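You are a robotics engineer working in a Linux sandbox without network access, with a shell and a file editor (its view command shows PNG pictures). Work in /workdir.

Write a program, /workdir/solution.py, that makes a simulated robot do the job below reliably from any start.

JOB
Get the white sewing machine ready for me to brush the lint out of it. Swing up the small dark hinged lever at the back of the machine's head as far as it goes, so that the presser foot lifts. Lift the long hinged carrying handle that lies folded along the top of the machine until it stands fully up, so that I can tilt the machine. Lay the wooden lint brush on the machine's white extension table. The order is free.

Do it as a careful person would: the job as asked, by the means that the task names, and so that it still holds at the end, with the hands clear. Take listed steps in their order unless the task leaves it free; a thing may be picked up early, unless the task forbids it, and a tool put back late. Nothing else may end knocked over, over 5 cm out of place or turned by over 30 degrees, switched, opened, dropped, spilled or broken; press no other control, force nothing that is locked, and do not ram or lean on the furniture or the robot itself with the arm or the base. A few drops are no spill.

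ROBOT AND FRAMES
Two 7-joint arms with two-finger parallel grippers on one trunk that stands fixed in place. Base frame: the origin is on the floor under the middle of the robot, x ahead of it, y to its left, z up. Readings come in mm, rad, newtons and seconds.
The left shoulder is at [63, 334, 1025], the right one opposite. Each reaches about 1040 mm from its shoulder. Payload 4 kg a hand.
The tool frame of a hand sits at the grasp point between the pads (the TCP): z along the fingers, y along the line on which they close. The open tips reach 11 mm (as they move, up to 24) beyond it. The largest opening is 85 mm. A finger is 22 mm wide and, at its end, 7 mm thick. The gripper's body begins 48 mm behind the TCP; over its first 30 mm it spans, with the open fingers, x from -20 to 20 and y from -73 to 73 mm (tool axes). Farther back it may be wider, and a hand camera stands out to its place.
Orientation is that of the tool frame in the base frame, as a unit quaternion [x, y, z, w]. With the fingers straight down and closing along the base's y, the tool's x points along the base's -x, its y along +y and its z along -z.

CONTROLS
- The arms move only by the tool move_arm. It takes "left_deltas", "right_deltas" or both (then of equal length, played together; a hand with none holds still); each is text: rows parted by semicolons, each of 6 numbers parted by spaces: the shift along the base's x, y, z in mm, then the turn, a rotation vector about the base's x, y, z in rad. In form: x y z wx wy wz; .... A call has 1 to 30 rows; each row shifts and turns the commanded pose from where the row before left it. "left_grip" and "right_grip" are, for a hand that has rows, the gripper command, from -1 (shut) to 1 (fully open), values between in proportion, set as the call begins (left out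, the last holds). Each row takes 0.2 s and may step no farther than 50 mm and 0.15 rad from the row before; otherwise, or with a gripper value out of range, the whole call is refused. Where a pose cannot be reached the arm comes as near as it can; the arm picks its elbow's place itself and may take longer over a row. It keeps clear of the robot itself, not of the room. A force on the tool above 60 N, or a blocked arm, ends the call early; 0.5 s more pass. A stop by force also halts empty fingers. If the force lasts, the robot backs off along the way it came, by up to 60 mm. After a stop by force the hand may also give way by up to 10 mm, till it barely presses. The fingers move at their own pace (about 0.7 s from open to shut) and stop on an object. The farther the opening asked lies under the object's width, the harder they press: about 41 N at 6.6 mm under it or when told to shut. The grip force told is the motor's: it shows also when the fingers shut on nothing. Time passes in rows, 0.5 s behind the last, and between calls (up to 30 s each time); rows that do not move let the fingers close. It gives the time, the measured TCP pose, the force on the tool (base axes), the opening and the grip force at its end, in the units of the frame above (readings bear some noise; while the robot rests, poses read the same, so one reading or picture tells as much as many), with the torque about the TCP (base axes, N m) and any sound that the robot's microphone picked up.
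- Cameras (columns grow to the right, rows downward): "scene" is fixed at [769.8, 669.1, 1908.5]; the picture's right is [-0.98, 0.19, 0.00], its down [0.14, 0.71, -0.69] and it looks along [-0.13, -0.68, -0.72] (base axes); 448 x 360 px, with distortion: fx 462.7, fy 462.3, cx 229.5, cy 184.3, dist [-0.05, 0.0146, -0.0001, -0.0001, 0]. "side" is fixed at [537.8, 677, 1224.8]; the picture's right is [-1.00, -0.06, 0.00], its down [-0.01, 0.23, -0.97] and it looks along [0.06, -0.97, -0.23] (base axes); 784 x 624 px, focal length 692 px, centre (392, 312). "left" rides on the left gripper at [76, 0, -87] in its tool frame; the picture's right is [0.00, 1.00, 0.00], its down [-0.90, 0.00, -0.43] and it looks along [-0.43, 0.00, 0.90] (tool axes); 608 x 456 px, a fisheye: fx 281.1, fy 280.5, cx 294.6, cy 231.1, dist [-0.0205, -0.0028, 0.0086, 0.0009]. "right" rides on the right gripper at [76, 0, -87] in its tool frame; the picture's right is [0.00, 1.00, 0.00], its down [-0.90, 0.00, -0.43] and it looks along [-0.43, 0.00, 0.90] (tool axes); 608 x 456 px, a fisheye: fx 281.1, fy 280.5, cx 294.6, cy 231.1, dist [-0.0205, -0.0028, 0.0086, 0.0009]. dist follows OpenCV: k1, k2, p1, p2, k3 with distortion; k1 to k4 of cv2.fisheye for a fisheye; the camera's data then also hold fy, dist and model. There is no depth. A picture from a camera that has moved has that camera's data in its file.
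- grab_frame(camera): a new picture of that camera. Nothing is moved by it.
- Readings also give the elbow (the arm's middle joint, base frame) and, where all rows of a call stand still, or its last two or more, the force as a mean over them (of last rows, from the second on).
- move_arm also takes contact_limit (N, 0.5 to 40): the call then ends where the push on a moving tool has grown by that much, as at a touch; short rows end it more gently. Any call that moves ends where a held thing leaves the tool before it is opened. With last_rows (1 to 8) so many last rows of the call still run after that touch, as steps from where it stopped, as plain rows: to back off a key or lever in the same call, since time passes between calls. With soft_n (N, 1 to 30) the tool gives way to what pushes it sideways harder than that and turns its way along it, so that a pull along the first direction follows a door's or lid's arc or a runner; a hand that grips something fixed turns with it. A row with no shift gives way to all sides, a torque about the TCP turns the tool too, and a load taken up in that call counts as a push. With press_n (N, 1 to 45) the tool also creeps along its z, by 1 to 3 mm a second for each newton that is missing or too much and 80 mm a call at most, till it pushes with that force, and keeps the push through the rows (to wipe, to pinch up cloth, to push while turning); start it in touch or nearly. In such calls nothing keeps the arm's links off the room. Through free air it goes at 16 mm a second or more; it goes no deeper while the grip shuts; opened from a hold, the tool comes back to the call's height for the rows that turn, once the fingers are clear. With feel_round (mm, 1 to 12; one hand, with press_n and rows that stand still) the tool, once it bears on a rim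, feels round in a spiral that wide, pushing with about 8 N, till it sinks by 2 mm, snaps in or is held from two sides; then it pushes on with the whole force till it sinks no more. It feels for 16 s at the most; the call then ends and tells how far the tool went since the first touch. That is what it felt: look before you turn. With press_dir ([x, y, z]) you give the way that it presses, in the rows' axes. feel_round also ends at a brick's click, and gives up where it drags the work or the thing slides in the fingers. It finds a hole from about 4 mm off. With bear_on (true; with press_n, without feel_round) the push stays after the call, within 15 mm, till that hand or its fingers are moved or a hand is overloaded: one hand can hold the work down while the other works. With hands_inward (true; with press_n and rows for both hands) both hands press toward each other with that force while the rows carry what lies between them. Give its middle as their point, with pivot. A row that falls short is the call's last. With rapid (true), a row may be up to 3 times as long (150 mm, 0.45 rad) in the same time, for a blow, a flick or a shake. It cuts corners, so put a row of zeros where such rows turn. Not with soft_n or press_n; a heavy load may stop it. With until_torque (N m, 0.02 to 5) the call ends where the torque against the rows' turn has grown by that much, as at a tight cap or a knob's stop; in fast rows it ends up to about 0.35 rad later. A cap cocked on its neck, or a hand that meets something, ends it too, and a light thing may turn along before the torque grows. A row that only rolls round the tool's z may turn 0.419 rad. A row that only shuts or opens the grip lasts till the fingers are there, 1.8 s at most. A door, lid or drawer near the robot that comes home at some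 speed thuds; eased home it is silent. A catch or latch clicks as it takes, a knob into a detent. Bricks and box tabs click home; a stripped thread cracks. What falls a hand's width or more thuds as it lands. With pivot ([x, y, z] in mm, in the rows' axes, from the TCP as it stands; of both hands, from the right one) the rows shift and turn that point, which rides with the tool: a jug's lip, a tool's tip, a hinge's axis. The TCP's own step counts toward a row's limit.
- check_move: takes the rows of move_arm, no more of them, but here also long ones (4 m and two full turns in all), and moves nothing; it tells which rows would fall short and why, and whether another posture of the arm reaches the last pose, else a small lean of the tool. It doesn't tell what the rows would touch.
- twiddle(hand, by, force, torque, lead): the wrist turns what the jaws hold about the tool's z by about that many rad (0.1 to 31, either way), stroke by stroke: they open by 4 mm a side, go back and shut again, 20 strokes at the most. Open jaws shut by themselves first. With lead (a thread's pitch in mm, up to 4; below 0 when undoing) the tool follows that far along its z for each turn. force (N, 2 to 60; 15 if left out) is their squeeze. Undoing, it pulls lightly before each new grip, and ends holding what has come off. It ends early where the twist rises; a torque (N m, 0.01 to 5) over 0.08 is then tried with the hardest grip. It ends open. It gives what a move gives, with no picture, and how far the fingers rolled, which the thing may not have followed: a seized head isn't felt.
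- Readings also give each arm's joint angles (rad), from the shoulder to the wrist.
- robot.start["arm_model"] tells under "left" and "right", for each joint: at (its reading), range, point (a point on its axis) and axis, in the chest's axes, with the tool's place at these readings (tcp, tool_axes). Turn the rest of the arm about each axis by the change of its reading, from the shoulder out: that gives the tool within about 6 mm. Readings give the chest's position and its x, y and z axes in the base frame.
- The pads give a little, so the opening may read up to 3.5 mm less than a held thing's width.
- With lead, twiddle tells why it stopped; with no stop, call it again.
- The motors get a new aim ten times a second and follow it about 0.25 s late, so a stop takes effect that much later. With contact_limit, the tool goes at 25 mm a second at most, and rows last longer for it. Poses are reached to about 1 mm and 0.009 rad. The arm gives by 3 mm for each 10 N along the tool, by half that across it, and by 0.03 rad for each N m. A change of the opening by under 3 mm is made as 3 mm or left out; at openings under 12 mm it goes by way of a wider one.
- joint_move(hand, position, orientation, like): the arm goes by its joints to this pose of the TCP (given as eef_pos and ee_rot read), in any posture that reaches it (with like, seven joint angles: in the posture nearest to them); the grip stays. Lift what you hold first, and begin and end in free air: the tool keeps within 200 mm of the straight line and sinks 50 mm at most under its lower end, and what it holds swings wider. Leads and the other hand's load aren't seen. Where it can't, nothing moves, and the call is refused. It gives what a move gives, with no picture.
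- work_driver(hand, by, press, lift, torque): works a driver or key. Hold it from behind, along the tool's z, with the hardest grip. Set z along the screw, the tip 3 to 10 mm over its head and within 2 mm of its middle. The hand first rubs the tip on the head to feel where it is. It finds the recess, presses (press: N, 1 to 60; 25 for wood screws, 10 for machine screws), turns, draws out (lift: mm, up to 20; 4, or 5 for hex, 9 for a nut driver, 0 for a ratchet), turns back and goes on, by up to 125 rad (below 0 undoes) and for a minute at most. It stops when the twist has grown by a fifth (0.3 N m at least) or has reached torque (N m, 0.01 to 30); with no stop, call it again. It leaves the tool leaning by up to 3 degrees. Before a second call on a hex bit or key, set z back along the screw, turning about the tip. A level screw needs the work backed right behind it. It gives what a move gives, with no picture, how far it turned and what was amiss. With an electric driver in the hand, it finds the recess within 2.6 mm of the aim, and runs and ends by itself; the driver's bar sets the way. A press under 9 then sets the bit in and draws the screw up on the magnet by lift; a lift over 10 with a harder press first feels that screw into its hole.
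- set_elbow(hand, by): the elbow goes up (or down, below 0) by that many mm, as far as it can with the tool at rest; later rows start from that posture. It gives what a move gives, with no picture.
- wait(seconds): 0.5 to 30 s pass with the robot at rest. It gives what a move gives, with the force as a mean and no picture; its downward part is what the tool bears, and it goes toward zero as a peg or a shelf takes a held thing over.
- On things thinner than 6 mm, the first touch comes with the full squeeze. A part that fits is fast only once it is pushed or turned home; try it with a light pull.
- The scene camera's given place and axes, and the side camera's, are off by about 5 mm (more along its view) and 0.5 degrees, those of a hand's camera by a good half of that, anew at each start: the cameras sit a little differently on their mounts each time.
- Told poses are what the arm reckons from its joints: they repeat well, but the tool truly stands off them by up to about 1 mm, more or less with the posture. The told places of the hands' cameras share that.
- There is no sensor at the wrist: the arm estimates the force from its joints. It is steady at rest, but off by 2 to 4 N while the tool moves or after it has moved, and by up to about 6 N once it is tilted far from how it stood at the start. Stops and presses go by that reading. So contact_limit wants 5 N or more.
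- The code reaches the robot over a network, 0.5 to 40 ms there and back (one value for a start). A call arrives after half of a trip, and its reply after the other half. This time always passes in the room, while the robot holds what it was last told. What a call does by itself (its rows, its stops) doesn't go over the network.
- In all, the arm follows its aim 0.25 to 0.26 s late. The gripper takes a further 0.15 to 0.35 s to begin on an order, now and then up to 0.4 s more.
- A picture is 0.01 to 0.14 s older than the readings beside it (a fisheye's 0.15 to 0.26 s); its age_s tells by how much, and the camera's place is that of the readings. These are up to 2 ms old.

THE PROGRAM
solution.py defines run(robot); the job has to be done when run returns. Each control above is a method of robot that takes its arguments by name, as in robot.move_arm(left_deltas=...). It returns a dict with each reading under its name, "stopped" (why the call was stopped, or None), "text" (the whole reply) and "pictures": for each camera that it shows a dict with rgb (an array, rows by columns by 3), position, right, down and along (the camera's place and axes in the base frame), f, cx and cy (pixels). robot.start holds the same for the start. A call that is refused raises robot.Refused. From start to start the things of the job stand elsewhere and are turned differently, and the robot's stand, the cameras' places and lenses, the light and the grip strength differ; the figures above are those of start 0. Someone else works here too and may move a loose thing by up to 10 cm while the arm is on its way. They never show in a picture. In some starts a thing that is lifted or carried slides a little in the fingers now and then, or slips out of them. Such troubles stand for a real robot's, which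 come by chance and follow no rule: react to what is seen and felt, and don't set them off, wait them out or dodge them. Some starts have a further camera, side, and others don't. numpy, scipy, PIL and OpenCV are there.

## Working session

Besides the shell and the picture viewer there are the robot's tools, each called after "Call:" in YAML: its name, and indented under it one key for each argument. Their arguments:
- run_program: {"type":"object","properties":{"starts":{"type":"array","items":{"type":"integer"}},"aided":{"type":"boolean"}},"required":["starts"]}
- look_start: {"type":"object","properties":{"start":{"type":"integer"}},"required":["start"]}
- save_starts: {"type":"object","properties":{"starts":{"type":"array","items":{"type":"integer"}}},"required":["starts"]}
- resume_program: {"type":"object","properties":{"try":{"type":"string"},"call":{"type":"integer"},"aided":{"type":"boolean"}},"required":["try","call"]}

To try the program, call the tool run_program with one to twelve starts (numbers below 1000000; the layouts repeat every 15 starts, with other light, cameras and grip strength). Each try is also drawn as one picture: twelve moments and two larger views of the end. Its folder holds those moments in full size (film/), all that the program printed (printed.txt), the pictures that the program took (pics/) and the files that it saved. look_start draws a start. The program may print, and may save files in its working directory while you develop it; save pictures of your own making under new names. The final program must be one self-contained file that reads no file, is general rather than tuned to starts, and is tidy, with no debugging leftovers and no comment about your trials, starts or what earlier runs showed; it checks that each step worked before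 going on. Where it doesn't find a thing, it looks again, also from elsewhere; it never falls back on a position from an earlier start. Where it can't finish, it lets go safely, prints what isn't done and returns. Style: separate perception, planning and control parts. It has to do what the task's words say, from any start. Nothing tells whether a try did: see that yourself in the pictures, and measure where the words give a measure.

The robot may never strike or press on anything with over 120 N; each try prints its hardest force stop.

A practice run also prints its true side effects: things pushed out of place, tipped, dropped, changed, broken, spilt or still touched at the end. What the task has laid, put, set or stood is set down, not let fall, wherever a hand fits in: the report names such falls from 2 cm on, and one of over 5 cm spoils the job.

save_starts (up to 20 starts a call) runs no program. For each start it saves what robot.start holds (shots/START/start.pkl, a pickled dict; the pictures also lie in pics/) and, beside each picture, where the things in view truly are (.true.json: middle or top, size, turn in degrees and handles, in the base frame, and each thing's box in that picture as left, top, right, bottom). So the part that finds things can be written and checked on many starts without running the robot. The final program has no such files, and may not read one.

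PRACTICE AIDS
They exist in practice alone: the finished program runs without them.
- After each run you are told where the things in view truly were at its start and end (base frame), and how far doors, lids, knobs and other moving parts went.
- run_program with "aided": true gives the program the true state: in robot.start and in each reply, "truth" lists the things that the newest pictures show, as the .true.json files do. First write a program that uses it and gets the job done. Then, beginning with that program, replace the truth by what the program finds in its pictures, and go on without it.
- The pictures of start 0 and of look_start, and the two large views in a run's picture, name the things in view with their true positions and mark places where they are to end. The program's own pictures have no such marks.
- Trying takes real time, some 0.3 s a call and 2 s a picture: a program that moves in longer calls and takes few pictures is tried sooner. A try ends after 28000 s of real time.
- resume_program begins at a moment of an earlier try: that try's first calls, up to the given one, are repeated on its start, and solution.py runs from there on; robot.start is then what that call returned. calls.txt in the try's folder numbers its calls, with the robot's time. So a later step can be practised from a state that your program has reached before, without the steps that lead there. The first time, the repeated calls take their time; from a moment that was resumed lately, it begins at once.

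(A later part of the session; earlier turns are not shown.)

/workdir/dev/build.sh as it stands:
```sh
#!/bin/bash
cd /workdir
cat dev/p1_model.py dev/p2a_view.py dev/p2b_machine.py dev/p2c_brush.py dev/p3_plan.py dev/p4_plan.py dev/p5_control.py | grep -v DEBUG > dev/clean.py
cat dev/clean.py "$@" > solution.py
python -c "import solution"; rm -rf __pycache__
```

Call:
run_program:
  starts: [210,211,212,213,214,215,216,217]

```text
start 210: the program ran to its end; ended at 195 s after 87 calls; force stops 0; side effects: none; picture: runs/018_start210/film.png
truly, at the start (base frame, mm): presser foot lever middle [694.0, -226.0, 904.0], turned to 0.5 degrees (shut 0.0, open 60.0); carrying handle middle [892.0, -203.0, 1022.0], turned to -0.0 degrees (shut 0.0, open 88.0); lint brush middle [698.0, -43.0, 763.0], turned -11.0 degrees; extension table top top [550.0, -290.0, 830.0], turned 180.0 degrees; start-stop key middle [655.0, -315.0, 1041.0], slid to -0.0 (shut 0.0, open 2.0); foot pressure wheel middle [637.0, -252.0, 993.0], turned to 0.0 degrees (shut 0.0, open 90.0)
truly, at the end (base frame, mm): presser foot lever middle [694.0, -200.0, 940.0], turned to 59.6 degrees (shut 0.0, open 60.0); carrying handle middle [892.0, -248.0, 1069.0], turned to 88.0 degrees (shut 0.0, open 88.0); lint brush middle [534.0, -278.0, 843.0], turned -40.0 degrees; extension table top top [550.0, -290.0, 830.0], turned 180.0 degrees; start-stop key middle [655.0, -315.0, 1041.0], slid to -0.0 (shut 0.0, open 2.0); foot pressure wheel middle [637.0, -252.0, 993.0], turned to 0.0 degrees (shut 0.0, open 90.0); thread tension knob middle [749.0, -300.0, 1044.0], turned to 60.0 degrees (shut 0.0, open 120.0)
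truly, parts that move: presser foot lever turns from 0 (shut) to 60 (open) degrees: 0.5 at the start, 0.5 to 60 on the way, 59.6 at the end; carrying handle turns from 0 (shut) to 88 (open) degrees: -0 at the start, -0 to 88 on the way, 88 at the end; start-stop key slides from 0 (shut) to 2 (open) mm: -0 at the start, -0 to -0 on the way, -0 at the end; foot pressure wheel turns from 0 (shut) to 90 (open) degrees: 0 at the start, 0 to 0 on the way, 0 at the end; thread tension knob turns from 0 (shut) to 120 (open) degrees: 60 at the start, 60 to 60 on the way, 60 at the end; presser foot slides from 0 (shut) to 9 (open) mm: 0.1 at the start, 0.1 to 9 on the way, 8.9 at the end; presser foot sole slides from 0 (shut) to 2 (open) mm: 1.8 at the start, 1.8 to 2.1 on the way, 2.1 at the end; bobbin winder spindle turns from 0 (shut) to 360 (open) degrees: 0 at the start, 0 to 0 on the way, -0 at the end
Setback: the brush is no longer where it was seen.

start 211: the program ran to its end; ended at 173 s after 71 calls; force stops 0; side effects: none; picture: runs/018_start211/film.png
truly, at the start (base frame, mm): presser foot lever middle [744.0, -176.0, 904.0], turned to 0.5 degrees (shut 0.0, open 60.0); carrying handle middle [942.0, -153.0, 1022.0], turned to -0.0 degrees (shut 0.0, open 88.0); lint brush middle [1011.0, 38.0, 763.0], turned 164.0 degrees; extension table top top [600.0, -240.0, 830.0], turned 180.0 degrees; start-stop key middle [705.0, -265.0, 1041.0], slid to -0.0 (shut 0.0, open 2.0); foot pressure wheel middle [687.0, -202.0, 993.0], turned to 0.0 degrees (shut 0.0, open 90.0)
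truly, at the end (base frame, mm): presser foot lever middle [744.0, -150.0, 940.0], turned to 59.6 degrees (shut 0.0, open 60.0); carrying handle middle [942.0, -198.0, 1069.0], turned to 88.0 degrees (shut 0.0, open 88.0); lint brush middle [585.0, -227.0, 843.0], turned 135.0 degrees; extension table top top [600.0, -240.0, 830.0], turned 180.0 degrees; start-stop key middle [705.0, -265.0, 1041.0], slid to -0.0 (shut 0.0, open 2.0); foot pressure wheel middle [687.0, -202.0, 993.0], turned to 0.0 degrees (shut 0.0, open 90.0)
truly, parts that move: presser foot lever turns from 0 (shut) to 60 (open) degrees: 0.5 at the start, 0.5 to 60 on the way, 59.6 at the end; carrying handle turns from 0 (shut) to 88 (open) degrees: -0 at the start, -0 to 88 on the way, 88 at the end; start-stop key slides from 0 (shut) to 2 (open) mm: -0 at the start, -0 to -0 on the way, -0 at the end; foot pressure wheel turns from 0 (shut) to 90 (open) degrees: 0 at the start, 0 to 0 on the way, 0 at the end; thread tension knob turns from 0 (shut) to 120 (open) degrees: 60 at the start, 60 to 60 on the way, 60 at the end; presser foot slides from 0 (shut) to 9 (open) mm: 0.1 at the start, 0.1 to 9 on the way, 8.9 at the end; presser foot sole slides from 0 (shut) to 2 (open) mm: 1.8 at the start, 1.8 to 2.1 on the way, 2.1 at the end; bobbin winder spindle turns from 0 (shut) to 360 (open) degrees: 0 at the start, 0 to 0 on the way, -0 at the end

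start 212: the program ran to its end; ended at 223 s after 89 calls; force stops 0; side effects: none; picture: runs/018_start212/film.png
truly, at the start (base frame, mm): presser foot lever middle [544.0, -76.0, 904.0], turned to 0.5 degrees (shut 0.0, open 60.0); carrying handle middle [742.0, -53.0, 1022.0], turned to -0.0 degrees (shut 0.0, open 88.0); lint brush middle [805.0, 198.0, 763.0], turned -53.0 degrees; extension table top top [400.0, -140.0, 830.0], turned 180.0 degrees; start-stop key middle [505.0, -165.0, 1041.0], slid to -0.0 (shut 0.0, open 2.0); foot pressure wheel middle [487.0, -102.0, 993.0], turned to 0.0 degrees (shut 0.0, open 90.0); thread tension knob middle [599.0, -150.0, 1044.0], turned to 60.0 degrees (shut 0.0, open 120.0); needle bar middle [531.0, -142.0, 880.0], slid to 0.0 (shut 0.0, open 27.0); presser foot middle [532.0, -127.0, 860.0], slid to 0.1 (shut 0.0, open 9.0); extension table middle [532.0, -141.0, 790.0], turned 180.0 degrees; presser foot sole middle [532.0, -140.0, 832.0], slid to 1.8 (shut 0.0, open 2.0); upper mermaid body piece middle [528.0, -194.0, 831.0], its own corners [[544.0, -132.0, 831.0], [512.0, -132.0, 831.0], [514.0, -251.0, 831.0], [551.0, -238.0, 831.0]], 100% lying open; lower mermaid body piece middle [529.0, -194.0, 830.0], its own corners [[545.0, -132.0, 830.0], [513.0, -132.0, 830.0], [515.0, -251.0, 830.0], [552.0, -238.0, 830.0]], 100% lying open; spool cap middle [743.0, -82.0, 1039.0], turned 90.0 degrees
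truly, at the end (base frame, mm): presser foot lever middle [544.0, -50.0, 940.0], turned to 59.6 degrees (shut 0.0, open 60.0); carrying handle middle [742.0, -98.0, 1069.0], turned to 88.0 degrees (shut 0.0, open 88.0); lint brush middle [385.0, -128.0, 843.0], turned -98.0 degrees; extension table top top [400.0, -140.0, 830.0], turned 180.0 degrees; start-stop key middle [505.0, -165.0, 1041.0], slid to -0.0 (shut 0.0, open 2.0); thread tension knob middle [599.0, -150.0, 1044.0], turned to 60.0 degrees (shut 0.0, open 120.0); reverse key middle [560.0, -198.0, 955.0], slid to -0.0 (shut 0.0, open 2.0); speed slider middle [649.0, -204.0, 968.0], slid to 0.0 (shut 0.0, open 80.0); foot pressure wheel middle [487.0, -102.0, 993.0], turned to 0.0 degrees (shut 0.0, open 90.0)
truly, parts that move: presser foot lever turns from 0 (shut) to 60 (open) degrees: 0.5 at the start, 0.5 to 60 on the way, 59.6 at the end; carrying handle turns from 0 (shut) to 88 (open) degrees: -0 at the start, -0 to 88 on the way, 88 at the end; start-stop key slides from 0 (shut) to 2 (open) mm: -0 at the start, -0 to -0 on the way, -0 at the end; foot pressure wheel turns from 0 (shut) to 90 (open) degrees: 0 at the start, 0 to 0 on the way, 0 at the end; thread tension knob turns from 0 (shut) to 120 (open) degrees: 60 at the start, 60 to 60 on the way, 60 at the end; needle bar slides from 0 (shut) to 27 (open) mm: 0 at the start, 0 to 0.8 on the way, 0.8 at the end; presser foot slides from 0 (shut) to 9 (open) mm: 0.1 at the start, 0.1 to 9 on the way, 8.9 at the end; presser foot sole slides from 0 (shut) to 2 (open) mm: 1.8 at the start, 1.8 to 2.1 on the way, 2.1 at the end
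Setback: the handle did not stay fully up.

start 213: the program ran to its end; ended at 197 s after 87 calls; force stops 0; side effects: none; picture: runs/018_start213/film.png
truly, at the start (base frame, mm): presser foot lever middle [594.0, -126.0, 904.0], turned to 0.5 degrees (shut 0.0, open 60.0); carrying handle middle [792.0, -103.0, 1022.0], turned to -0.0 degrees (shut 0.0, open 88.0); lint brush middle [885.0, 67.0, 763.0], turned -55.0 degrees; extension table top top [450.0, -190.0, 830.0], turned 180.0 degrees; start-stop key middle [555.0, -215.0, 1041.0], slid to -0.0 (shut 0.0, open 2.0); foot pressure wheel middle [537.0, -152.0, 993.0], turned to 0.0 degrees (shut 0.0, open 90.0); thread tension knob middle [649.0, -200.0, 1044.0], turned to 60.0 degrees (shut 0.0, open 120.0); needle bar middle [581.0, -192.0, 880.0], slid to 0.0 (shut 0.0, open 27.0); speed slider middle [699.0, -254.0, 968.0], slid to 0.0 (shut 0.0, open 80.0); presser foot middle [582.0, -177.0, 860.0], slid to 0.1 (shut 0.0, open 9.0); extension table middle [582.0, -191.0, 790.0], turned 180.0 degrees; upper mermaid body piece middle [578.0, -244.0, 831.0], its own corners [[594.0, -182.0, 831.0], [562.0, -182.0, 831.0], [564.0, -301.0, 831.0], [601.0, -288.0, 831.0]], 100% lying open; presser foot sole middle [582.0, -190.0, 832.0], slid to 1.8 (shut 0.0, open 2.0)
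truly, at the end (base frame, mm): presser foot lever middle [594.0, -100.0, 940.0], turned to 59.6 degrees (shut 0.0, open 60.0); carrying handle middle [792.0, -148.0, 1069.0], turned to 88.0 degrees (shut 0.0, open 88.0); lint brush middle [436.0, -177.0, 843.0], turned -81.0 degrees; extension table top top [450.0, -190.0, 830.0], turned 180.0 degrees; start-stop key middle [555.0, -215.0, 1041.0], slid to -0.0 (shut 0.0, open 2.0); thread tension knob middle [649.0, -200.0, 1044.0], turned to 60.0 degrees (shut 0.0, open 120.0); reverse key middle [610.0, -248.0, 955.0], slid to -0.0 (shut 0.0, open 2.0); foot pressure wheel middle [537.0, -152.0, 993.0], turned to 0.0 degrees (shut 0.0, open 90.0); speed slider middle [699.0, -254.0, 968.0], slid to 0.0 (shut 0.0, open 80.0)
truly, parts that move: presser foot lever turns from 0 (shut) to 60 (open) degrees: 0.5 at the start, 0.5 to 60 on the way, 59.6 at the end; carrying handle turns from 0 (shut) to 88 (open) degrees: -0 at the start, -0 to 88 on the way, 88 at the end; start-stop key slides from 0 (shut) to 2 (open) mm: -0 at the start, -0 to -0 on the way, -0 at the end; foot pressure wheel turns from 0 (shut) to 90 (open) degrees: 0 at the start, 0 to 0 on the way, 0 at the end; thread tension knob turns from 0 (shut) to 120 (open) degrees: 60 at the start, 60 to 60 on the way, 60 at the end; needle bar slides from 0 (shut) to 27 (open) mm: 0 at the start, 0 to 0.7 on the way, 0.7 at the end; speed slider slides from 0 (shut) to 80 (open) mm: 0 at the start, 0 to 0 on the way, 0 at the end; presser foot slides from 0 (shut) to 9 (open) mm: 0.1 at the start, 0.1 to 9 on the way, 8.9 at the end
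Setback: the brush slipped out of the fingers.

start 214: the program ran to its end; ended at 178 s after 72 calls; force stops 0; side effects: none; picture: runs/018_start214/film.png
truly, at the start (base frame, mm): presser foot lever middle [644.0, -276.0, 904.0], turned to 0.5 degrees (shut 0.0, open 60.0); carrying handle middle [842.0, -253.0, 1022.0], turned to -0.0 degrees (shut 0.0, open 88.0); lint brush middle [891.0, -96.0, 763.0], turned -172.0 degrees; extension table top top [500.0, -340.0, 830.0], turned 180.0 degrees; start-stop key middle [605.0, -365.0, 1041.0], slid to -0.0 (shut 0.0, open 2.0); foot pressure wheel middle [587.0, -302.0, 993.0], turned to 0.0 degrees (shut 0.0, open 90.0); thread tension knob middle [699.0, -350.0, 1044.0], turned to 60.0 degrees (shut 0.0, open 120.0); needle bar middle [631.0, -342.0, 880.0], slid to 0.0 (shut 0.0, open 27.0); presser foot middle [632.0, -327.0, 860.0], slid to 0.1 (shut 0.0, open 9.0); extension table middle [632.0, -340.0, 790.0], turned 180.0 degrees
truly, at the end (base frame, mm): presser foot lever middle [644.0, -250.0, 940.0], turned to 59.6 degrees (shut 0.0, open 60.0); carrying handle middle [842.0, -298.0, 1069.0], turned to 88.0 degrees (shut 0.0, open 88.0); lint brush middle [486.0, -325.0, 843.0], turned 149.0 degrees; extension table top top [500.0, -340.0, 830.0], turned 180.0 degrees; start-stop key middle [605.0, -365.0, 1041.0], slid to -0.0 (shut 0.0, open 2.0); foot pressure wheel middle [587.0, -302.0, 993.0], turned to 0.0 degrees (shut 0.0, open 90.0); thread tension knob middle [699.0, -350.0, 1044.0], turned to 60.0 degrees (shut 0.0, open 120.0); speed slider middle [749.0, -404.0, 968.0], slid to 0.0 (shut 0.0, open 80.0); needle bar middle [631.0, -342.0, 880.0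], slid to 0.7 (shut 0.0, open 27.0)
truly, parts that move: presser foot lever turns from 0 (shut) to 60 (open) degrees: 0.5 at the start, 0.5 to 60 on the way, 59.6 at the end; carrying handle turns from 0 (shut) to 88 (open) degrees: -0 at the start, -0 to 88 on the way, 88 at the end; start-stop key slides from 0 (shut) to 2 (open) mm: -0 at the start, -0 to -0 on the way, -0 at the end; foot pressure wheel turns from 0 (shut) to 90 (open) degrees: 0 at the start, 0 to 0 on the way, 0 at the end; thread tension knob turns from 0 (shut) to 120 (open) degrees: 60 at the start, 60 to 60 on the way, 60 at the end; needle bar slides from 0 (shut) to 27 (open) mm: 0 at the start, 0 to 0.7 on the way, 0.7 at the end; presser foot slides from 0 (shut) to 9 (open) mm: 0.1 at the start, 0.1 to 9 on the way, 8.9 at the end; presser foot sole slides from 0 (shut) to 2 (open) mm: 1.8 at the start, 1.8 to 2.1 on the way, 2.1 at the end

start 215: the program ran to its end; ended at 181 s after 76 calls; force stops 0; side effects: none; picture: runs/018_start215/film.png
truly, at the start (base frame, mm): presser foot lever middle [694.0, -226.0, 904.0], turned to 0.5 degrees (shut 0.0, open 60.0); carrying handle middle [892.0, -203.0, 1022.0], turned to -0.0 degrees (shut 0.0, open 88.0); lint brush middle [906.0, -2.0, 763.0], turned -26.0 degrees; extension table top top [550.0, -290.0, 830.0], turned 180.0 degrees; start-stop key middle [655.0, -315.0, 1041.0], slid to -0.0 (shut 0.0, open 2.0); foot pressure wheel middle [637.0, -252.0, 993.0], turned to 0.0 degrees (shut 0.0, open 90.0); thread tension knob middle [749.0, -300.0, 1044.0], turned to 60.0 degrees (shut 0.0, open 120.0); needle bar middle [681.0, -292.0, 880.0], slid to 0.0 (shut 0.0, open 27.0); presser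 foot middle [682.0, -277.0, 860.0], slid to 0.1 (shut 0.0, open 9.0)
truly, at the end (base frame, mm): presser foot lever middle [694.0, -200.0, 940.0], turned to 59.6 degrees (shut 0.0, open 60.0); carrying handle middle [892.0, -248.0, 1069.0], turned to 88.0 degrees (shut 0.0, open 88.0); lint brush middle [542.0, -280.0, 843.0], turned -56.0 degrees; extension table top top [550.0, -290.0, 830.0], turned -180.0 degrees; start-stop key middle [655.0, -315.0, 1041.0], slid to -0.0 (shut 0.0, open 2.0); foot pressure wheel middle [637.0, -252.0, 993.0], turned to 0.0 degrees (shut 0.0, open 90.0); thread tension knob middle [749.0, -300.0, 1044.0], turned to 60.0 degrees (shut 0.0, open 120.0)
truly, parts that move: presser foot lever turns from 0 (shut) to 60 (open) degrees: 0.5 at the start, 0.5 to 60 on the way, 59.6 at the end; carrying handle turns from 0 (shut) to 88 (open) degrees: -0 at the start, -0 to 88 on the way, 88 at the end; start-stop key slides from 0 (shut) to 2 (open) mm: -0 at the start, -0 to -0 on the way, -0 at the end; foot pressure wheel turns from 0 (shut) to 90 (open) degrees: 0 at the start, 0 to 0 on the way, 0 at the end; thread tension knob turns from 0 (shut) to 120 (open) degrees: 60 at the start, 60 to 60 on the way, 60 at the end; needle bar slides from 0 (shut) to 27 (open) mm: 0 at the start, 0 to 0.7 on the way, 0.7 at the end; presser foot slides from 0 (shut) to 9 (open) mm: 0.1 at the start, 0.1 to 9 on the way, 8.9 at the end; presser foot sole slides from 0 (shut) to 2 (open) mm: 1.8 at the start, 1.8 to 2.1 on the way, 2.1 at the end

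start 216: the program ran to its end; ended at 169 s after 71 calls; force stops 0; side effects: none; picture: runs/018_start216/film.png
truly, at the start (base frame, mm): presser foot lever middle [644.0, -76.0, 904.0], turned to 0.5 degrees (shut 0.0, open 60.0); carrying handle middle [842.0, -53.0, 1022.0], turned to -0.0 degrees (shut 0.0, open 88.0); lint brush middle [819.0, 139.0, 763.0], turned -18.0 degrees; extension table top top [500.0, -140.0, 830.0], turned 180.0 degrees; start-stop key middle [605.0, -165.0, 1041.0], slid to -0.0 (shut 0.0, open 2.0); foot pressure wheel middle [587.0, -102.0, 993.0], turned to 0.0 degrees (shut 0.0, open 90.0); thread tension knob middle [699.0, -150.0, 1044.0], turned to 60.0 degrees (shut 0.0, open 120.0); needle bar middle [631.0, -142.0, 880.0], slid to 0.0 (shut 0.0, open 27.0); presser foot middle [632.0, -127.0, 860.0], slid to 0.1 (shut 0.0, open 9.0); extension table middle [632.0, -140.0, 790.0], turned 180.0 degrees
truly, at the end (base frame, mm): presser foot lever middle [644.0, -50.0, 940.0], turned to 59.6 degrees (shut 0.0, open 60.0); carrying handle middle [842.0, -98.0, 1069.0], turned to 88.0 degrees (shut 0.0, open 88.0); lint brush middle [488.0, -130.0, 843.0], turned -52.0 degrees; extension table top top [500.0, -140.0, 830.0], turned -180.0 degrees; start-stop key middle [605.0, -165.0, 1041.0], slid to -0.0 (shut 0.0, open 2.0)
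truly, parts that move: presser foot lever turns from 0 (shut) to 60 (open) degrees: 0.5 at the start, 0.5 to 60 on the way, 59.6 at the end; carrying handle turns from 0 (shut) to 88 (open) degrees: -0 at the start, -0 to 88 on the way, 88 at the end; start-stop key slides from 0 (shut) to 2 (open) mm: -0 at the start, -0 to -0 on the way, -0 at the end; foot pressure wheel turns from 0 (shut) to 90 (open) degrees: 0 at the start, 0 to 0 on the way, 0 at the end; thread tension knob turns from 0 (shut) to 120 (open) degrees: 60 at the start, 60 to 60 on the way, 60 at the end; needle bar slides from 0 (shut) to 27 (open) mm: 0 at the start, 0 to 0.7 on the way, 0.7 at the end; presser foot slides from 0 (shut) to 9 (open) mm: 0.1 at the start, 0.1 to 9 on the way, 8.9 at the end; presser foot sole slides from 0 (shut) to 2 (open) mm: 1.8 at the start, 1.8 to 2.1 on the way, 2.1 at the end

start 217: the program ran to its end; ended at 150 s after 64 calls; force stops 0; side effects: none; picture: runs/018_start217/film.png
truly, at the start (base frame, mm): presser foot lever middle [744.0, -426.0, 904.0], turned to 0.5 degrees (shut 0.0, open 60.0); carrying handle middle [942.0, -403.0, 1022.0], turned to -0.0 degrees (shut 0.0, open 88.0); lint brush middle [859.0, -221.0, 763.0], turned -37.0 degrees; extension table top top [600.0, -490.0, 830.0], turned 180.0 degrees; foot pressure wheel middle [687.0, -452.0, 993.0], turned to 0.0 degrees (shut 0.0, open 90.0); start-stop key middle [705.0, -515.0, 1041.0], slid to -0.0 (shut 0.0, open 2.0)
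truly, at the end (base frame, mm): presser foot lever middle [744.0, -400.0, 940.0], turned to 59.6 degrees (shut 0.0, open 60.0); carrying handle middle [942.0, -448.0, 1069.0], turned to 88.0 degrees (shut 0.0, open 88.0); lint brush middle [588.0, -471.0, 843.0], turned -61.0 degrees; extension table top top [600.0, -490.0, 830.0], turned 180.0 degrees; start-stop key middle [705.0, -515.0, 1041.0], slid to -0.0 (shut 0.0, open 2.0); foot pressure wheel middle [687.0, -452.0, 993.0], turned to 0.0 degrees (shut 0.0, open 90.0); thread tension knob middle [799.0, -500.0, 1044.0], turned to 60.0 degrees (shut 0.0, open 120.0)
truly, parts that move: presser foot lever turns from 0 (shut) to 60 (open) degrees: 0.5 at the start, 0.5 to 60 on the way, 59.6 at the end; carrying handle turns from 0 (shut) to 88 (open) degrees: -0 at the start, -0 to 88 on the way, 88 at the end; foot pressure wheel turns from 0 (shut) to 90 (open) degrees: 0 at the start, 0 to 0 on the way, 0 at the end; start-stop key slides from 0 (shut) to 2 (open) mm: -0 at the start, -0 to -0 on the way, -0 at the end; thread tension knob turns from 0 (shut) to 120 (open) degrees: 60 at the start, 60 to 60 on the way, 60 at the end; needle bar slides from 0 (shut) to 27 (open) mm: 0 at the start, 0 to 0.7 on the way, 0.7 at the end; presser foot slides from 0 (shut) to 9 (open) mm: 0.1 at the start, 0.1 to 9 on the way, 8.9 at the end; presser foot sole slides from 0 (shut) to 2 (open) mm: 1.8 at the start, 1.8 to 2.1 on the way, 2.1 at the end
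```

```bash
cd /workdir && cut -c1-220 runs/018_start212/calls.txt | sed -n 1,70p; ls runs/018_start212 runs/018_start212/pics
```

```text
1 0.1 s grab_frame
2 5.9 s joint_move
3 9.0 s joint_move
4 12.2 s joint_move
5 15.2 s joint_move
6 18.2 s joint_move
7 19.2 s wait
8 19.2 s grab_frame
9 23.6 s joint_move
10 27.4 s joint_move
11 30.5 s joint_move
12 33.7 s joint_move
13 36.8 s joint_move
14 37.8 s wait
15 37.9 s grab_frame
16 43.7 s move_arm
17 49.4 s move_arm
18 53.9 s move_arm
19 55.8 s move_arm
20 59.5 s move_arm
21 60.3 s move_arm
22 64.3 s joint_move
23 68.4 s joint_move
24 72.4 s joint_move
25 73.4 s wait
26 73.4 s grab_frame
27 78.1 s joint_move
28 79.1 s wait
29 79.1 s grab_frame
30 84.8 s move_arm
31 91.3 s move_arm
32 93.0 s move_arm
33 98.4 s move_arm
34 100.7 s move_arm
35 104.4 s move_arm
36 106.5 s move_arm
37 110.4 s joint_move
38 113.6 s joint_move
39 116.7 s joint_move
40 117.7 s wait
41 117.7 s grab_frame
42 121.3 s joint_move
43 124.1 s joint_move
44 125.1 s wait
45 125.2 s grab_frame
46 131.0 s move_arm
47 135.2 s move_arm
48 138.8 s move_arm
49 141.5 s move_arm
50 145.0 s move_arm
51 146.3 s move_arm
52 149.6 s joint_move
53 152.9 s joint_move
54 153.9 s wait
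55 153.9 s grab_frame
56 155.6 s wait
57 155.6 s grab_frame
58 156.4 s grab_frame
59 159.8 s joint_move
60 162.2 s joint_move
61 163.2 s wait
62 163.2 s grab_frame
63 164.8 s joint_move
64 166.7 s move_arm
65 167.7 s wait
66 167.7 s grab_frame
67 171.4 s move_arm
68 172.7 s move_arm
69 174.4 s move_arm
70 181.0 s move_arm
runs/018_start212:
calls.txt
film
film.png
pics
printed.txt
solution.py

runs/018_start212/pics:
000_left.json
000_left.png
000_right.json
000_right.png
000_scene.json
000_scene.png
000_side.json
000_side.png
001_scene.json
001_scene.png
011_left.json
011_left.png
021_right.json
021_right.png
037_right.json
037_right.png
041_right.json
041_right.png
059_left.json
059_left.png
064_left.json
064_left.png
077_left.json
077_left.png
080_left.json
080_left.png
081_scene.json
081_scene.png
085_left.json
085_left.png
090_left.json
090_left.png
109_left.json
109_left.png
112_left.json
112_left.png
117_left.json
117_left.png
118_scene.json
118_scene.png
```

View /workdir/runs/018_start212/film.png

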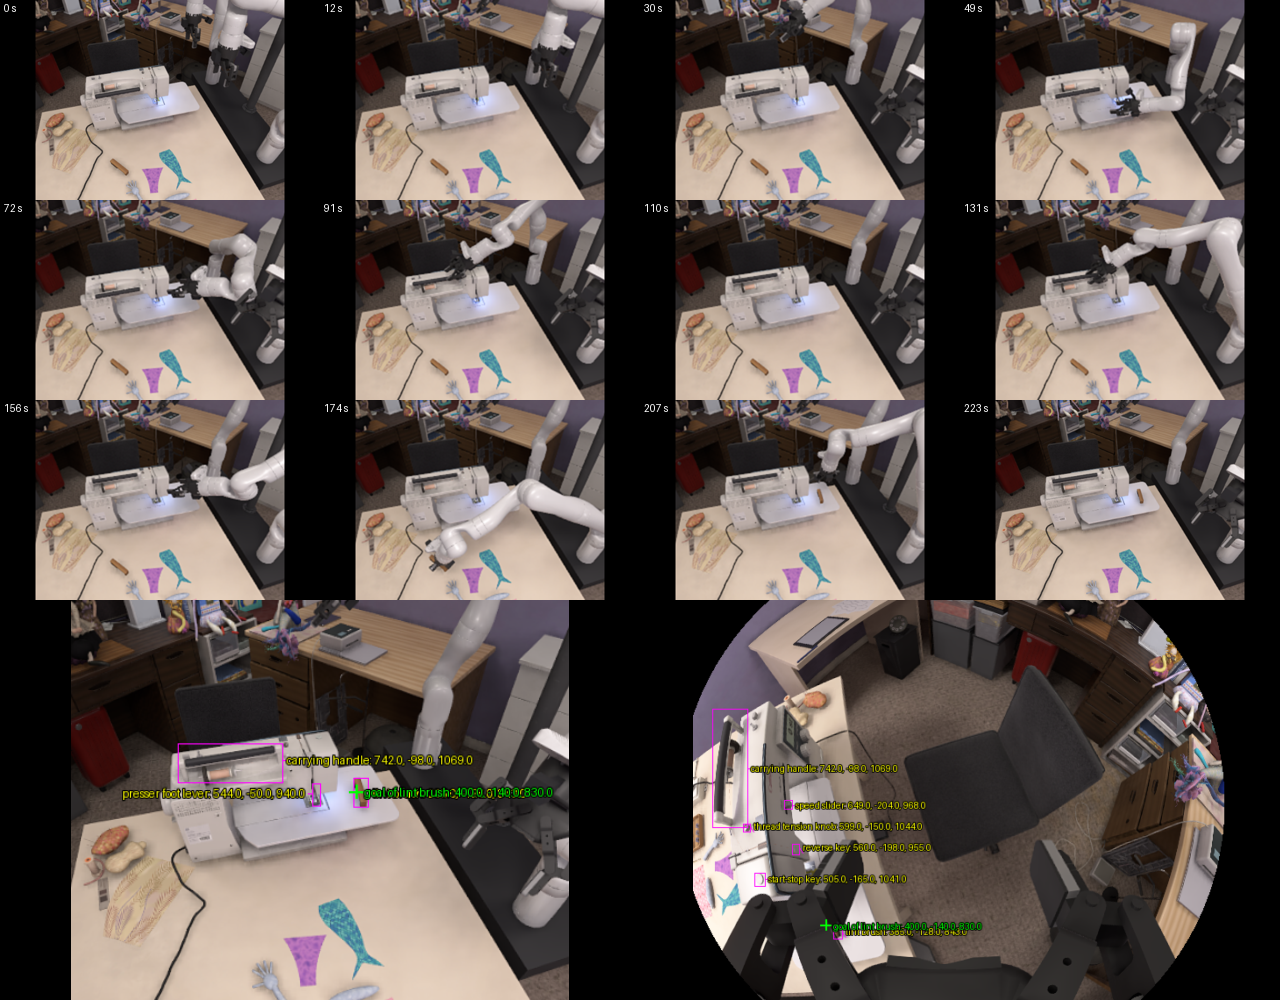

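```bash
cd /workdir && cat dev/p9_debug.py dev/lg.sh && dev/build.sh dev/p9_debug.py
```

```text
# ---------------- development only: logging wrapper
import pickle as _pickle, time as _time
TRUTH={}
_run=run
_LOG=[]
def _log(*a): _LOG.append(' '.join(str(x) for x in a))
class _Spy:
    def __init__(s,r):
        s.r=r; s.start=r.start; s.Refused=r.Refused; s.shots=[]; s.last=r.start; s.n=0; s.note(r.start); s.peak=0
    def note(s,r):
        t=r.get('truth') or []
        for x in (t['things'] if isinstance(t,dict) else t): TRUTH[x['name']]=x
    def __getattr__(s,name):
        def call(**k):
            import inspect
            who='/'.join(f.function for f in inspect.stack(0)[1:9] if f.function not in('<genexpr>','_play','run','do','persist','call'))
            try: r=getattr(s.r,name)(**k)
            except s.Refused as x:
                _log('REFUSED',name,who,x,k.get('hand'),np.round(k.get('position',0)),np.round(k.get('like',0),2),'from',s.last.get(k.get('hand','left')+'_joint angles')); print('refused',name); raise
            s.n+=1; s.note(r)
            if name=='grab_frame':
                c=k['camera']; s.shots.append(dict(r['pictures'][c],cam=c,who=who,truth={a:TRUTH.get(a) for a in('carrying handle','presser foot lever','lint brush')},read={a:v for a,v in s.last.items() if a not in('pictures','truth','arm_model')}))
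                _log(s.n,'shot',len(s.shots)-1,c,who)
            else:
                s.last=r
                if name!='wait':
                    h=k.get('hand') or ('left' if 'left_deltas' in k else 'right')
                    ex='dq %.2f'%np.abs(np.array(k['like'])-r[h+'_joint angles']).max() if 'like' in k else ''
                    s.peak=max(s.peak,np.linalg.norm(r[h+'_ft_force']))
                    _log(s.n,r['time'],h,who[:45],r[h+'_eef_pos'],'F',r[h+'_ft_force'],'w',r[h+'_width'],ex,r.get('heard',''),r['stopped'] or '')
            return r
        return call
def run(robot):
    spy=_Spy(robot)
    try: _run(spy)
    finally:
        _pickle.dump(spy.shots,open('shots.pkl','wb')); _pickle.dump(robot.start,open('start.pkl','wb')); open('log.txt','w').write('\n'.join(_LOG)+'\npeak %.1f\n'%spy.peak)
#!/bin/bash
grep -E "$2" runs/$1/log.txt | sed 's#/lay_brush##; s#/<module>##; s#/_run_code##; s#_call/##; s#stopped in row##; s#(.* hand): ##; s#the force on the tool changed.*#force#; s#; the commanded.*##; s#look/first_found/##' | cut -c1-135
```

Call:
run_program:
  starts: [212]

```text
start 212: the program ran to its end; ended at 187 s after 76 calls; force stops 0; side effects: none; picture: runs/019_start212/film.png
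truly, at the start (base frame, mm): presser foot lever middle [544.0, -76.0, 904.0], turned to 0.5 degrees (shut 0.0, open 60.0); carrying handle middle [742.0, -53.0, 1022.0], turned to -0.0 degrees (shut 0.0, open 88.0); lint brush middle [805.0, 198.0, 763.0], turned -53.0 degrees; extension table top top [400.0, -140.0, 830.0], turned 180.0 degrees; start-stop key middle [505.0, -165.0, 1041.0], slid to -0.0 (shut 0.0, open 2.0); foot pressure wheel middle [487.0, -102.0, 993.0], turned to 0.0 degrees (shut 0.0, open 90.0); thread tension knob middle [599.0, -150.0, 1044.0], turned to 60.0 degrees (shut 0.0, open 120.0); needle bar middle [531.0, -142.0, 880.0], slid to 0.0 (shut 0.0, open 27.0); presser foot middle [532.0, -127.0, 860.0], slid to 0.1 (shut 0.0, open 9.0); extension table middle [532.0, -141.0, 790.0], turned 180.0 degrees; presser foot sole middle [532.0, -140.0, 832.0], slid to 1.8 (shut 0.0, open 2.0); upper mermaid body piece middle [528.0, -194.0, 831.0], its own corners [[544.0, -132.0, 831.0], [512.0, -132.0, 831.0], [514.0, -251.0, 831.0], [551.0, -238.0, 831.0]], 100% lying open; lower mermaid body piece middle [529.0, -194.0, 830.0], its own corners [[545.0, -132.0, 830.0], [513.0, -132.0, 830.0], [515.0, -251.0, 830.0], [552.0, -238.0, 830.0]], 100% lying open; spool cap middle [743.0, -82.0, 1039.0], turned 90.0 degrees
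truly, at the end (base frame, mm): presser foot lever middle [544.0, -50.0, 940.0], turned to 59.6 degrees (shut 0.0, open 60.0); carrying handle middle [742.0, -98.0, 1069.0], turned to 88.0 degrees (shut 0.0, open 88.0); lint brush middle [385.0, -122.0, 843.0], turned -97.0 degrees; extension table top top [400.0, -140.0, 830.0], turned 180.0 degrees; start-stop key middle [505.0, -165.0, 1041.0], slid to -0.0 (shut 0.0, open 2.0); thread tension knob middle [599.0, -150.0, 1044.0], turned to 60.0 degrees (shut 0.0, open 120.0); reverse key middle [560.0, -198.0, 955.0], slid to -0.0 (shut 0.0, open 2.0); speed slider middle [649.0, -204.0, 968.0], slid to 0.0 (shut 0.0, open 80.0); foot pressure wheel middle [487.0, -102.0, 993.0], turned to 0.0 degrees (shut 0.0, open 90.0)
truly, parts that move: presser foot lever turns from 0 (shut) to 60 (open) degrees: 0.5 at the start, 0.5 to 60 on the way, 59.6 at the end; carrying handle turns from 0 (shut) to 88 (open) degrees: -0 at the start, -0 to 88 on the way, 88 at the end; start-stop key slides from 0 (shut) to 2 (open) mm: -0 at the start, -0 to -0 on the way, -0 at the end; foot pressure wheel turns from 0 (shut) to 90 (open) degrees: 0 at the start, 0 to 0 on the way, 0 at the end; thread tension knob turns from 0 (shut) to 120 (open) degrees: 60 at the start, 60 to 60 on the way, 60 at the end; needle bar slides from 0 (shut) to 27 (open) mm: 0 at the start, 0 to 0.7 on the way, 0.7 at the end; presser foot slides from 0 (shut) to 9 (open) mm: 0.1 at the start, 0.1 to 9 on the way, 8.9 at the end; presser foot sole slides from 0 (shut) to 2 (open) mm: 1.8 at the start, 1.8 to 2.1 on the way, 2.1 at the end
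```

```bash
cd /workdir && dev/lg.sh 019_start212 'swing_up|peak' | grep -v travel; cat > /tmp/probe.py <<'E'
def run(robot):
    print(robot.start["text"][:1500])
E
cp /tmp/probe.py solution.py
```

```text
15 shot 2 right look/swing_up/raise_lever
16 43.9 right move/swing_up/raise_lever [562.7, -46.4, 869.0] F [0.1, -0.7, -0.4] w 85.1   
17 49.6 right move/swing_up/raise_lever [571.7, 1.7, 923.9] F [1.3, -0.4, -0.3] w 85.1  click 
18 54.0 right move/ease/swing_up/raise_lever [571.6, 3.1, 935.2] F [1.0, -0.4, -2.1] w 85.1    19 force
19 55.9 right move/ease/swing_up/raise_lever [571.7, 3.1, 935.3] F [1.2, -0.5, -2.4] w 85.1    7 force
20 59.6 right move/swing_up/raise_lever [489.9, 48.6, 946.5] F [0.8, -0.7, 0.1] w 85.1   
21 60.3 right grip/swing_up/raise_lever [489.9, 48.6, 946.5] F [0.8, -0.8, 0.0] w 85.1   
26 shot 3 right look/views_from/survey/swing_up/raise_lever
29 shot 4 right look/swing_up/raise_handle
30 85.1 right move/swing_up/raise_handle [674.2, -33.3, 1026.5] F [1.1, -0.5, 0.0] w 46.5   
31 92.3 right move/swing_up/raise_handle [673.5, -91.9, 1091.1] F [2.5, 0.3, -0.4] w 46.5   
32 93.4 right move/swing_up/raise_handle [672.9, -97.6, 1090.7] F [1.6, 0.7, -1.1] w 46.5   
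33 99.0 right move/ease/swing_up/raise_handle [673.3, -112.2, 1090.3] F [1.6, 1.8, 0.1] w 46.5    25 force
34 101.1 right move/ease/swing_up/raise_handle [673.2, -112.3, 1090.1] F [2.0, 1.5, 0.6] w 46.5    8 force
35 104.8 right move/swing_up/raise_handle [595.6, -90.7, 1154.6] F [1.3, -1.4, -0.3] w 46.5   
36 106.9 right grip/swing_up/raise_handle [595.6, -90.8, 1155.8] F [1.8, -1.0, -0.4] w 85.1   
39 shot 5 right look/views_from/survey/swing_up/raise_handle
peak 4.5
```

Call:
resume_program:
  try: "018_start212"
  call: 32

```text
start 212: the program ran to its end; ended at 93 s after 0 calls; force stops 0; side effects: carry handle is still touched; picture: runs/020_start212/film.png
truly, at the start (base frame, mm): presser foot lever middle [544.0, -76.0, 904.0], turned to 0.5 degrees (shut 0.0, open 60.0); carrying handle middle [742.0, -53.0, 1022.0], turned to -0.0 degrees (shut 0.0, open 88.0); lint brush middle [805.0, 198.0, 763.0], turned -53.0 degrees; extension table top top [400.0, -140.0, 830.0], turned 180.0 degrees; start-stop key middle [505.0, -165.0, 1041.0], slid to -0.0 (shut 0.0, open 2.0); foot pressure wheel middle [487.0, -102.0, 993.0], turned to 0.0 degrees (shut 0.0, open 90.0); thread tension knob middle [599.0, -150.0, 1044.0], turned to 60.0 degrees (shut 0.0, open 120.0); needle bar middle [531.0, -142.0, 880.0], slid to 0.0 (shut 0.0, open 27.0); presser foot middle [532.0, -127.0, 860.0], slid to 0.1 (shut 0.0, open 9.0); extension table middle [532.0, -141.0, 790.0], turned 180.0 degrees; presser foot sole middle [532.0, -140.0, 832.0], slid to 1.8 (shut 0.0, open 2.0); upper mermaid body piece middle [528.0, -194.0, 831.0], its own corners [[544.0, -132.0, 831.0], [512.0, -132.0, 831.0], [514.0, -251.0, 831.0], [551.0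, -238.0, 831.0]], 100% lying open; lower mermaid body piece middle [529.0, -194.0, 830.0], its own corners [[545.0, -132.0, 830.0], [513.0, -132.0, 830.0], [515.0, -251.0, 830.0], [552.0, -238.0, 830.0]], 100% lying open; spool cap middle [743.0, -82.0, 1039.0], turned 90.0 degrees
truly, at the end (base frame, mm): presser foot lever middle [544.0, -50.0, 940.0], turned to 59.8 degrees (shut 0.0, open 60.0); carrying handle middle [742.0, -89.0, 1068.0], turned to 76.7 degrees (shut 0.0, open 88.0); lint brush middle [805.0, 198.0, 763.0], turned -53.0 degrees; extension table top top [400.0, -140.0, 830.0], turned 180.0 degrees; spool cap middle [743.0, -82.0, 1039.0], turned 90.0 degrees; thread tension knob middle [599.0, -150.0, 1044.0], turned to 60.0 degrees (shut 0.0, open 120.0); peach thread spool middle [778.0, -82.0, 1038.0], turned 91.0 degrees; bobbin winder spindle middle [822.0, -164.0, 1046.0], turned to -0.0 degrees (shut 0.0, open 360.0); start-stop key middle [505.0, -165.0, 1041.0], slid to -0.0 (shut 0.0, open 2.0); bobbin winder lever middle [854.0, -163.0, 1046.0], slid to 0.0 (shut 0.0, open 10.0); sewing machine middle [685.0, -120.0, 906.0], turned 180.0 degrees; foot pressure wheel middle [487.0, -102.0, 993.0], turned to 0.0 degrees (shut 0.0, open 90.0); needle bar middle [531.0, -142.0, 880.0], slid to 0.4 (shut 0.0, open 27.0); presser foot middle [532.0, -127.0, 869.0], slid to 9.0 (shut 0.0, open 9.0); handwheel middle [921.0, -105.0, 955.0], turned to 0.0 degrees (shut 0.0, open 360.0); presser foot sole middle [532.0, -140.0, 841.0], slid to 2.1 (shut 0.0, open 2.0)
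truly, parts that move: presser foot lever turns from 0 (shut) to 60 (open) degrees: 0.5 at the start, 0.5 to 60 on the way, 59.8 at the end; carrying handle turns from 0 (shut) to 88 (open) degrees: -0 at the start, -0 to 76.7 on the way, 76.7 at the end; start-stop key slides from 0 (shut) to 2 (open) mm: -0 at the start, -0 to -0 on the way, -0 at the end; foot pressure wheel turns from 0 (shut) to 90 (open) degrees: 0 at the start, 0 to 0 on the way, 0 at the end; thread tension knob turns from 0 (shut) to 120 (open) degrees: 60 at the start, 60 to 60 on the way, 60 at the end; needle bar slides from 0 (shut) to 27 (open) mm: 0 at the start, 0 to 0.4 on the way, 0.4 at the end; presser foot slides from 0 (shut) to 9 (open) mm: 0.1 at the start, 0.1 to 9 on the way, 9 at the end; presser foot sole slides from 0 (shut) to 2 (open) mm: 1.8 at the start, 1.8 to 2.1 on the way, 2.1 at the end
time: 93.0
left_eef_pos: [431.5, 463.9, 1251.9]
left_ee_rot: [0.918, 0.16, 0.356, -0.064]
left_ft_force: [-2.3, -1.1, 0.1]
left_wrist_torque: [0.16, -0.18, 0.02]
left_width: 85.1
left_grasp_force: 0.0
left_joint angles: [-0.353, -0.298, -0.003, 1.698, 0.0, 1.002, 0.003]
left_elbow: [-58.2, 291.9, 1427.1]
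right_eef_pos: [673.6, -98.7, 1093.1]
right_ee_rot: [0.902, 0.036, 0.422, 0.083]
right_ft_force: [1.9, 0.8, -0.2]
right_wrist_torque: [-0.29, 0.26, 0.29]
right_width: 46.5
right_grasp_force: 0.7
right_joint angles: [0.698, 0.419, 0.12, 1.55, 0.909, 0.674, -1.114]
right_elbow: [195.1, -223.9, 1408.9]
right joints allow a turn about the tool's z of: [3.491, -4.363]
chest position: [0.1, 0.2, 1024.7]
chest axes: [[1.0, 0.0, 0.0], [0.0, 1.0, 0.0], [0.0, 0.0, 1.0]]
```

```bash
cd /workdir && cat > solution.py <<'E'
def run(robot):
    s=robot.start
    print(s["right_eef_pos"], s["right_ft_force"], s["right_wrist_torque"], s.get("stopped"), s.get("heard"))
E
```

```text
(no output)
```

Call:
resume_program:
  try: "018_start212"
  call: 34

```text
start 212: the program ran to its end; ended at 101 s after 0 calls; force stops 0; side effects: carry handle is still touched; picture: runs/021_start212/film.png
truly, at the start (base frame, mm): presser foot lever middle [544.0, -76.0, 904.0], turned to 0.5 degrees (shut 0.0, open 60.0); carrying handle middle [742.0, -53.0, 1022.0], turned to -0.0 degrees (shut 0.0, open 88.0); lint brush middle [805.0, 198.0, 763.0], turned -53.0 degrees; extension table top top [400.0, -140.0, 830.0], turned 180.0 degrees; start-stop key middle [505.0, -165.0, 1041.0], slid to -0.0 (shut 0.0, open 2.0); foot pressure wheel middle [487.0, -102.0, 993.0], turned to 0.0 degrees (shut 0.0, open 90.0); thread tension knob middle [599.0, -150.0, 1044.0], turned to 60.0 degrees (shut 0.0, open 120.0); needle bar middle [531.0, -142.0, 880.0], slid to 0.0 (shut 0.0, open 27.0); presser foot middle [532.0, -127.0, 860.0], slid to 0.1 (shut 0.0, open 9.0); extension table middle [532.0, -141.0, 790.0], turned 180.0 degrees; presser foot sole middle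 [532.0, -140.0, 832.0], slid to 1.8 (shut 0.0, open 2.0); upper mermaid body piece middle [528.0, -194.0, 831.0], its own corners [[544.0, -132.0, 831.0], [512.0, -132.0, 831.0], [514.0, -251.0, 831.0], [551.0, -238.0, 831.0]], 100% lying open; lower mermaid body piece middle [529.0, -194.0, 830.0], its own corners [[545.0, -132.0, 830.0], [513.0, -132.0, 830.0], [515.0, -251.0, 830.0], [552.0, -238.0, 830.0]], 100% lying open; spool cap middle [743.0, -82.0, 1039.0], turned 90.0 degrees
truly, at the end (base frame, mm): presser foot lever middle [544.0, -50.0, 940.0], turned to 59.7 degrees (shut 0.0, open 60.0); carrying handle middle [742.0, -98.0, 1069.0], turned to 88.0 degrees (shut 0.0, open 88.0); lint brush middle [805.0, 198.0, 763.0], turned -53.0 degrees; extension table top top [400.0, -140.0, 830.0], turned 180.0 degrees; spool cap middle [743.0, -82.0, 1039.0], turned 90.0 degrees; thread tension knob middle [599.0, -150.0, 1044.0], turned to 60.0 degrees (shut 0.0, open 120.0); peach thread spool middle [778.0, -82.0, 1038.0], turned 91.0 degrees; bobbin winder spindle middle [822.0, -164.0, 1046.0], turned to -0.0 degrees (shut 0.0, open 360.0); bobbin winder lever middle [854.0, -163.0, 1046.0], slid to 0.0 (shut 0.0, open 10.0); sewing machine middle [685.0, -120.0, 906.0], turned 180.0 degrees; foot pressure wheel middle [487.0, -102.0, 993.0], turned to 0.0 degrees (shut 0.0, open 90.0); needle bar middle [531.0, -142.0, 880.0], slid to 0.6 (shut 0.0, open 27.0); presser foot middle [532.0, -127.0, 868.0], slid to 8.9 (shut 0.0, open 9.0); handwheel middle [921.0, -105.0, 955.0], turned to 0.0 degrees (shut 0.0, open 360.0); presser foot sole middle [532.0, -140.0, 841.0], slid to 2.1 (shut 0.0, open 2.0); power switch middle [915.0, -76.0, 920.0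], slid to 10.0 (shut 0.0, open 10.0)
truly, parts that move: presser foot lever turns from 0 (shut) to 60 (open) degrees: 0.5 at the start, 0.5 to 59.8 on the way, 59.7 at the end; carrying handle turns from 0 (shut) to 88 (open) degrees: -0 at the start, -0 to 88 on the way, 88 at the end; start-stop key slides from 0 (shut) to 2 (open) mm: -0 at the start, -0 to -0 on the way, -0 at the end; foot pressure wheel turns from 0 (shut) to 90 (open) degrees: 0 at the start, 0 to 0 on the way, 0 at the end; thread tension knob turns from 0 (shut) to 120 (open) degrees: 60 at the start, 60 to 60 on the way, 60 at the end; needle bar slides from 0 (shut) to 27 (open) mm: 0 at the start, 0 to 0.6 on the way, 0.6 at the end; presser foot slides from 0 (shut) to 9 (open) mm: 0.1 at the start, 0.1 to 9 on the way, 8.9 at the end; presser foot sole slides from 0 (shut) to 2 (open) mm: 1.8 at the start, 1.8 to 2.1 on the way, 2.1 at the end
[673.1, -112.2, 1092.3] [0.7, 1.8, -0.1] [-0.05, 0.12, 0.23] stopped in row 9 (right hand): the force on the tool changed by as much as was asked; the commanded pose now lies on the row's line, as far along as the tool got None
```

Call:
resume_program:
  try: "018_start212"
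  call: 40

```text
start 212: the program ran to its end; ended at 118 s after 0 calls; force stops 0; side effects: none; picture: runs/022_start212/film.png
truly, at the start (base frame, mm): presser foot lever middle [544.0, -76.0, 904.0], turned to 0.5 degrees (shut 0.0, open 60.0); carrying handle middle [742.0, -53.0, 1022.0], turned to -0.0 degrees (shut 0.0, open 88.0); lint brush middle [805.0, 198.0, 763.0], turned -53.0 degrees; extension table top top [400.0, -140.0, 830.0], turned 180.0 degrees; start-stop key middle [505.0, -165.0, 1041.0], slid to -0.0 (shut 0.0, open 2.0); foot pressure wheel middle [487.0, -102.0, 993.0], turned to 0.0 degrees (shut 0.0, open 90.0); thread tension knob middle [599.0, -150.0, 1044.0], turned to 60.0 degrees (shut 0.0, open 120.0); needle bar middle [531.0, -142.0, 880.0], slid to 0.0 (shut 0.0, open 27.0); presser foot middle [532.0, -127.0, 860.0], slid to 0.1 (shut 0.0, open 9.0); extension table middle [532.0, -141.0, 790.0], turned 180.0 degrees; presser foot sole middle [532.0, -140.0, 832.0], slid to 1.8 (shut 0.0, open 2.0); upper mermaid body piece middle [528.0, -194.0, 831.0], its own corners [[544.0, -132.0, 831.0], [512.0, -132.0, 831.0], [514.0, -251.0, 831.0], [551.0, -238.0, 831.0]], 100% lying open; lower mermaid body piece middle [529.0, -194.0, 830.0], its own corners [[545.0, -132.0, 830.0], [513.0, -132.0, 830.0], [515.0, -251.0, 830.0], [552.0, -238.0, 830.0]], 100% lying open; spool cap middle [743.0, -82.0, 1039.0], turned 90.0 degrees
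truly, at the end (base frame, mm): presser foot lever middle [544.0, -50.0, 940.0], turned to 59.7 degrees (shut 0.0, open 60.0); carrying handle middle [742.0, -98.0, 1069.0], turned to 88.0 degrees (shut 0.0, open 88.0); lint brush middle [805.0, 198.0, 763.0], turned -53.0 degrees; extension table top top [400.0, -140.0, 830.0], turned 180.0 degrees; foot pressure wheel middle [487.0, -102.0, 993.0], turned to 0.0 degrees (shut 0.0, open 90.0); start-stop key middle [505.0, -165.0, 1041.0], slid to -0.0 (shut 0.0, open 2.0); thread tension knob middle [599.0, -150.0, 1044.0], turned to 60.0 degrees (shut 0.0, open 120.0); spool cap middle [743.0, -82.0, 1039.0], turned 90.0 degrees; presser foot middle [532.0, -127.0, 868.0], slid to 8.9 (shut 0.0, open 9.0); needle bar middle [531.0, -142.0, 880.0], slid to 0.6 (shut 0.0, open 27.0); reverse key middle [560.0, -198.0, 955.0], slid to -0.0 (shut 0.0, open 2.0); peach thread spool middle [778.0, -82.0, 1038.0], turned 91.0 degrees; presser foot sole middle [532.0, -140.0, 841.0], slid to 2.1 (shut 0.0, open 2.0); speed slider middle [649.0, -204.0, 968.0], slid to 0.0 (shut 0.0, open 80.0); extension table middle [532.0, -141.0, 790.0], turned 180.0 degrees; sewing machine middle [685.0, -120.0, 906.0], turned 180.0 degrees
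truly, parts that move: presser foot lever turns from 0 (shut) to 60 (open) degrees: 0.5 at the start, 0.5 to 59.8 on the way, 59.7 at the end; carrying handle turns from 0 (shut) to 88 (open) degrees: -0 at the start, -0 to 88 on the way, 88 at the end; start-stop key slides from 0 (shut) to 2 (open) mm: -0 at the start, -0 to -0 on the way, -0 at the end; foot pressure wheel turns from 0 (shut) to 90 (open) degrees: 0 at the start, 0 to 0 on the way, 0 at the end; thread tension knob turns from 0 (shut) to 120 (open) degrees: 60 at the start, 60 to 60 on the way, 60 at the end; needle bar slides from 0 (shut) to 27 (open) mm: 0 at the start, 0 to 0.6 on the way, 0.6 at the end; presser foot slides from 0 (shut) to 9 (open) mm: 0.1 at the start, 0.1 to 9 on the way, 8.9 at the end; presser foot sole slides from 0 (shut) to 2 (open) mm: 1.8 at the start, 1.8 to 2.1 on the way, 2.1 at the end
[430.9, -463.6, 1252.0] [0.5, -0.9, -1.1] [-0.42, -0.09, 0.23] None None
```

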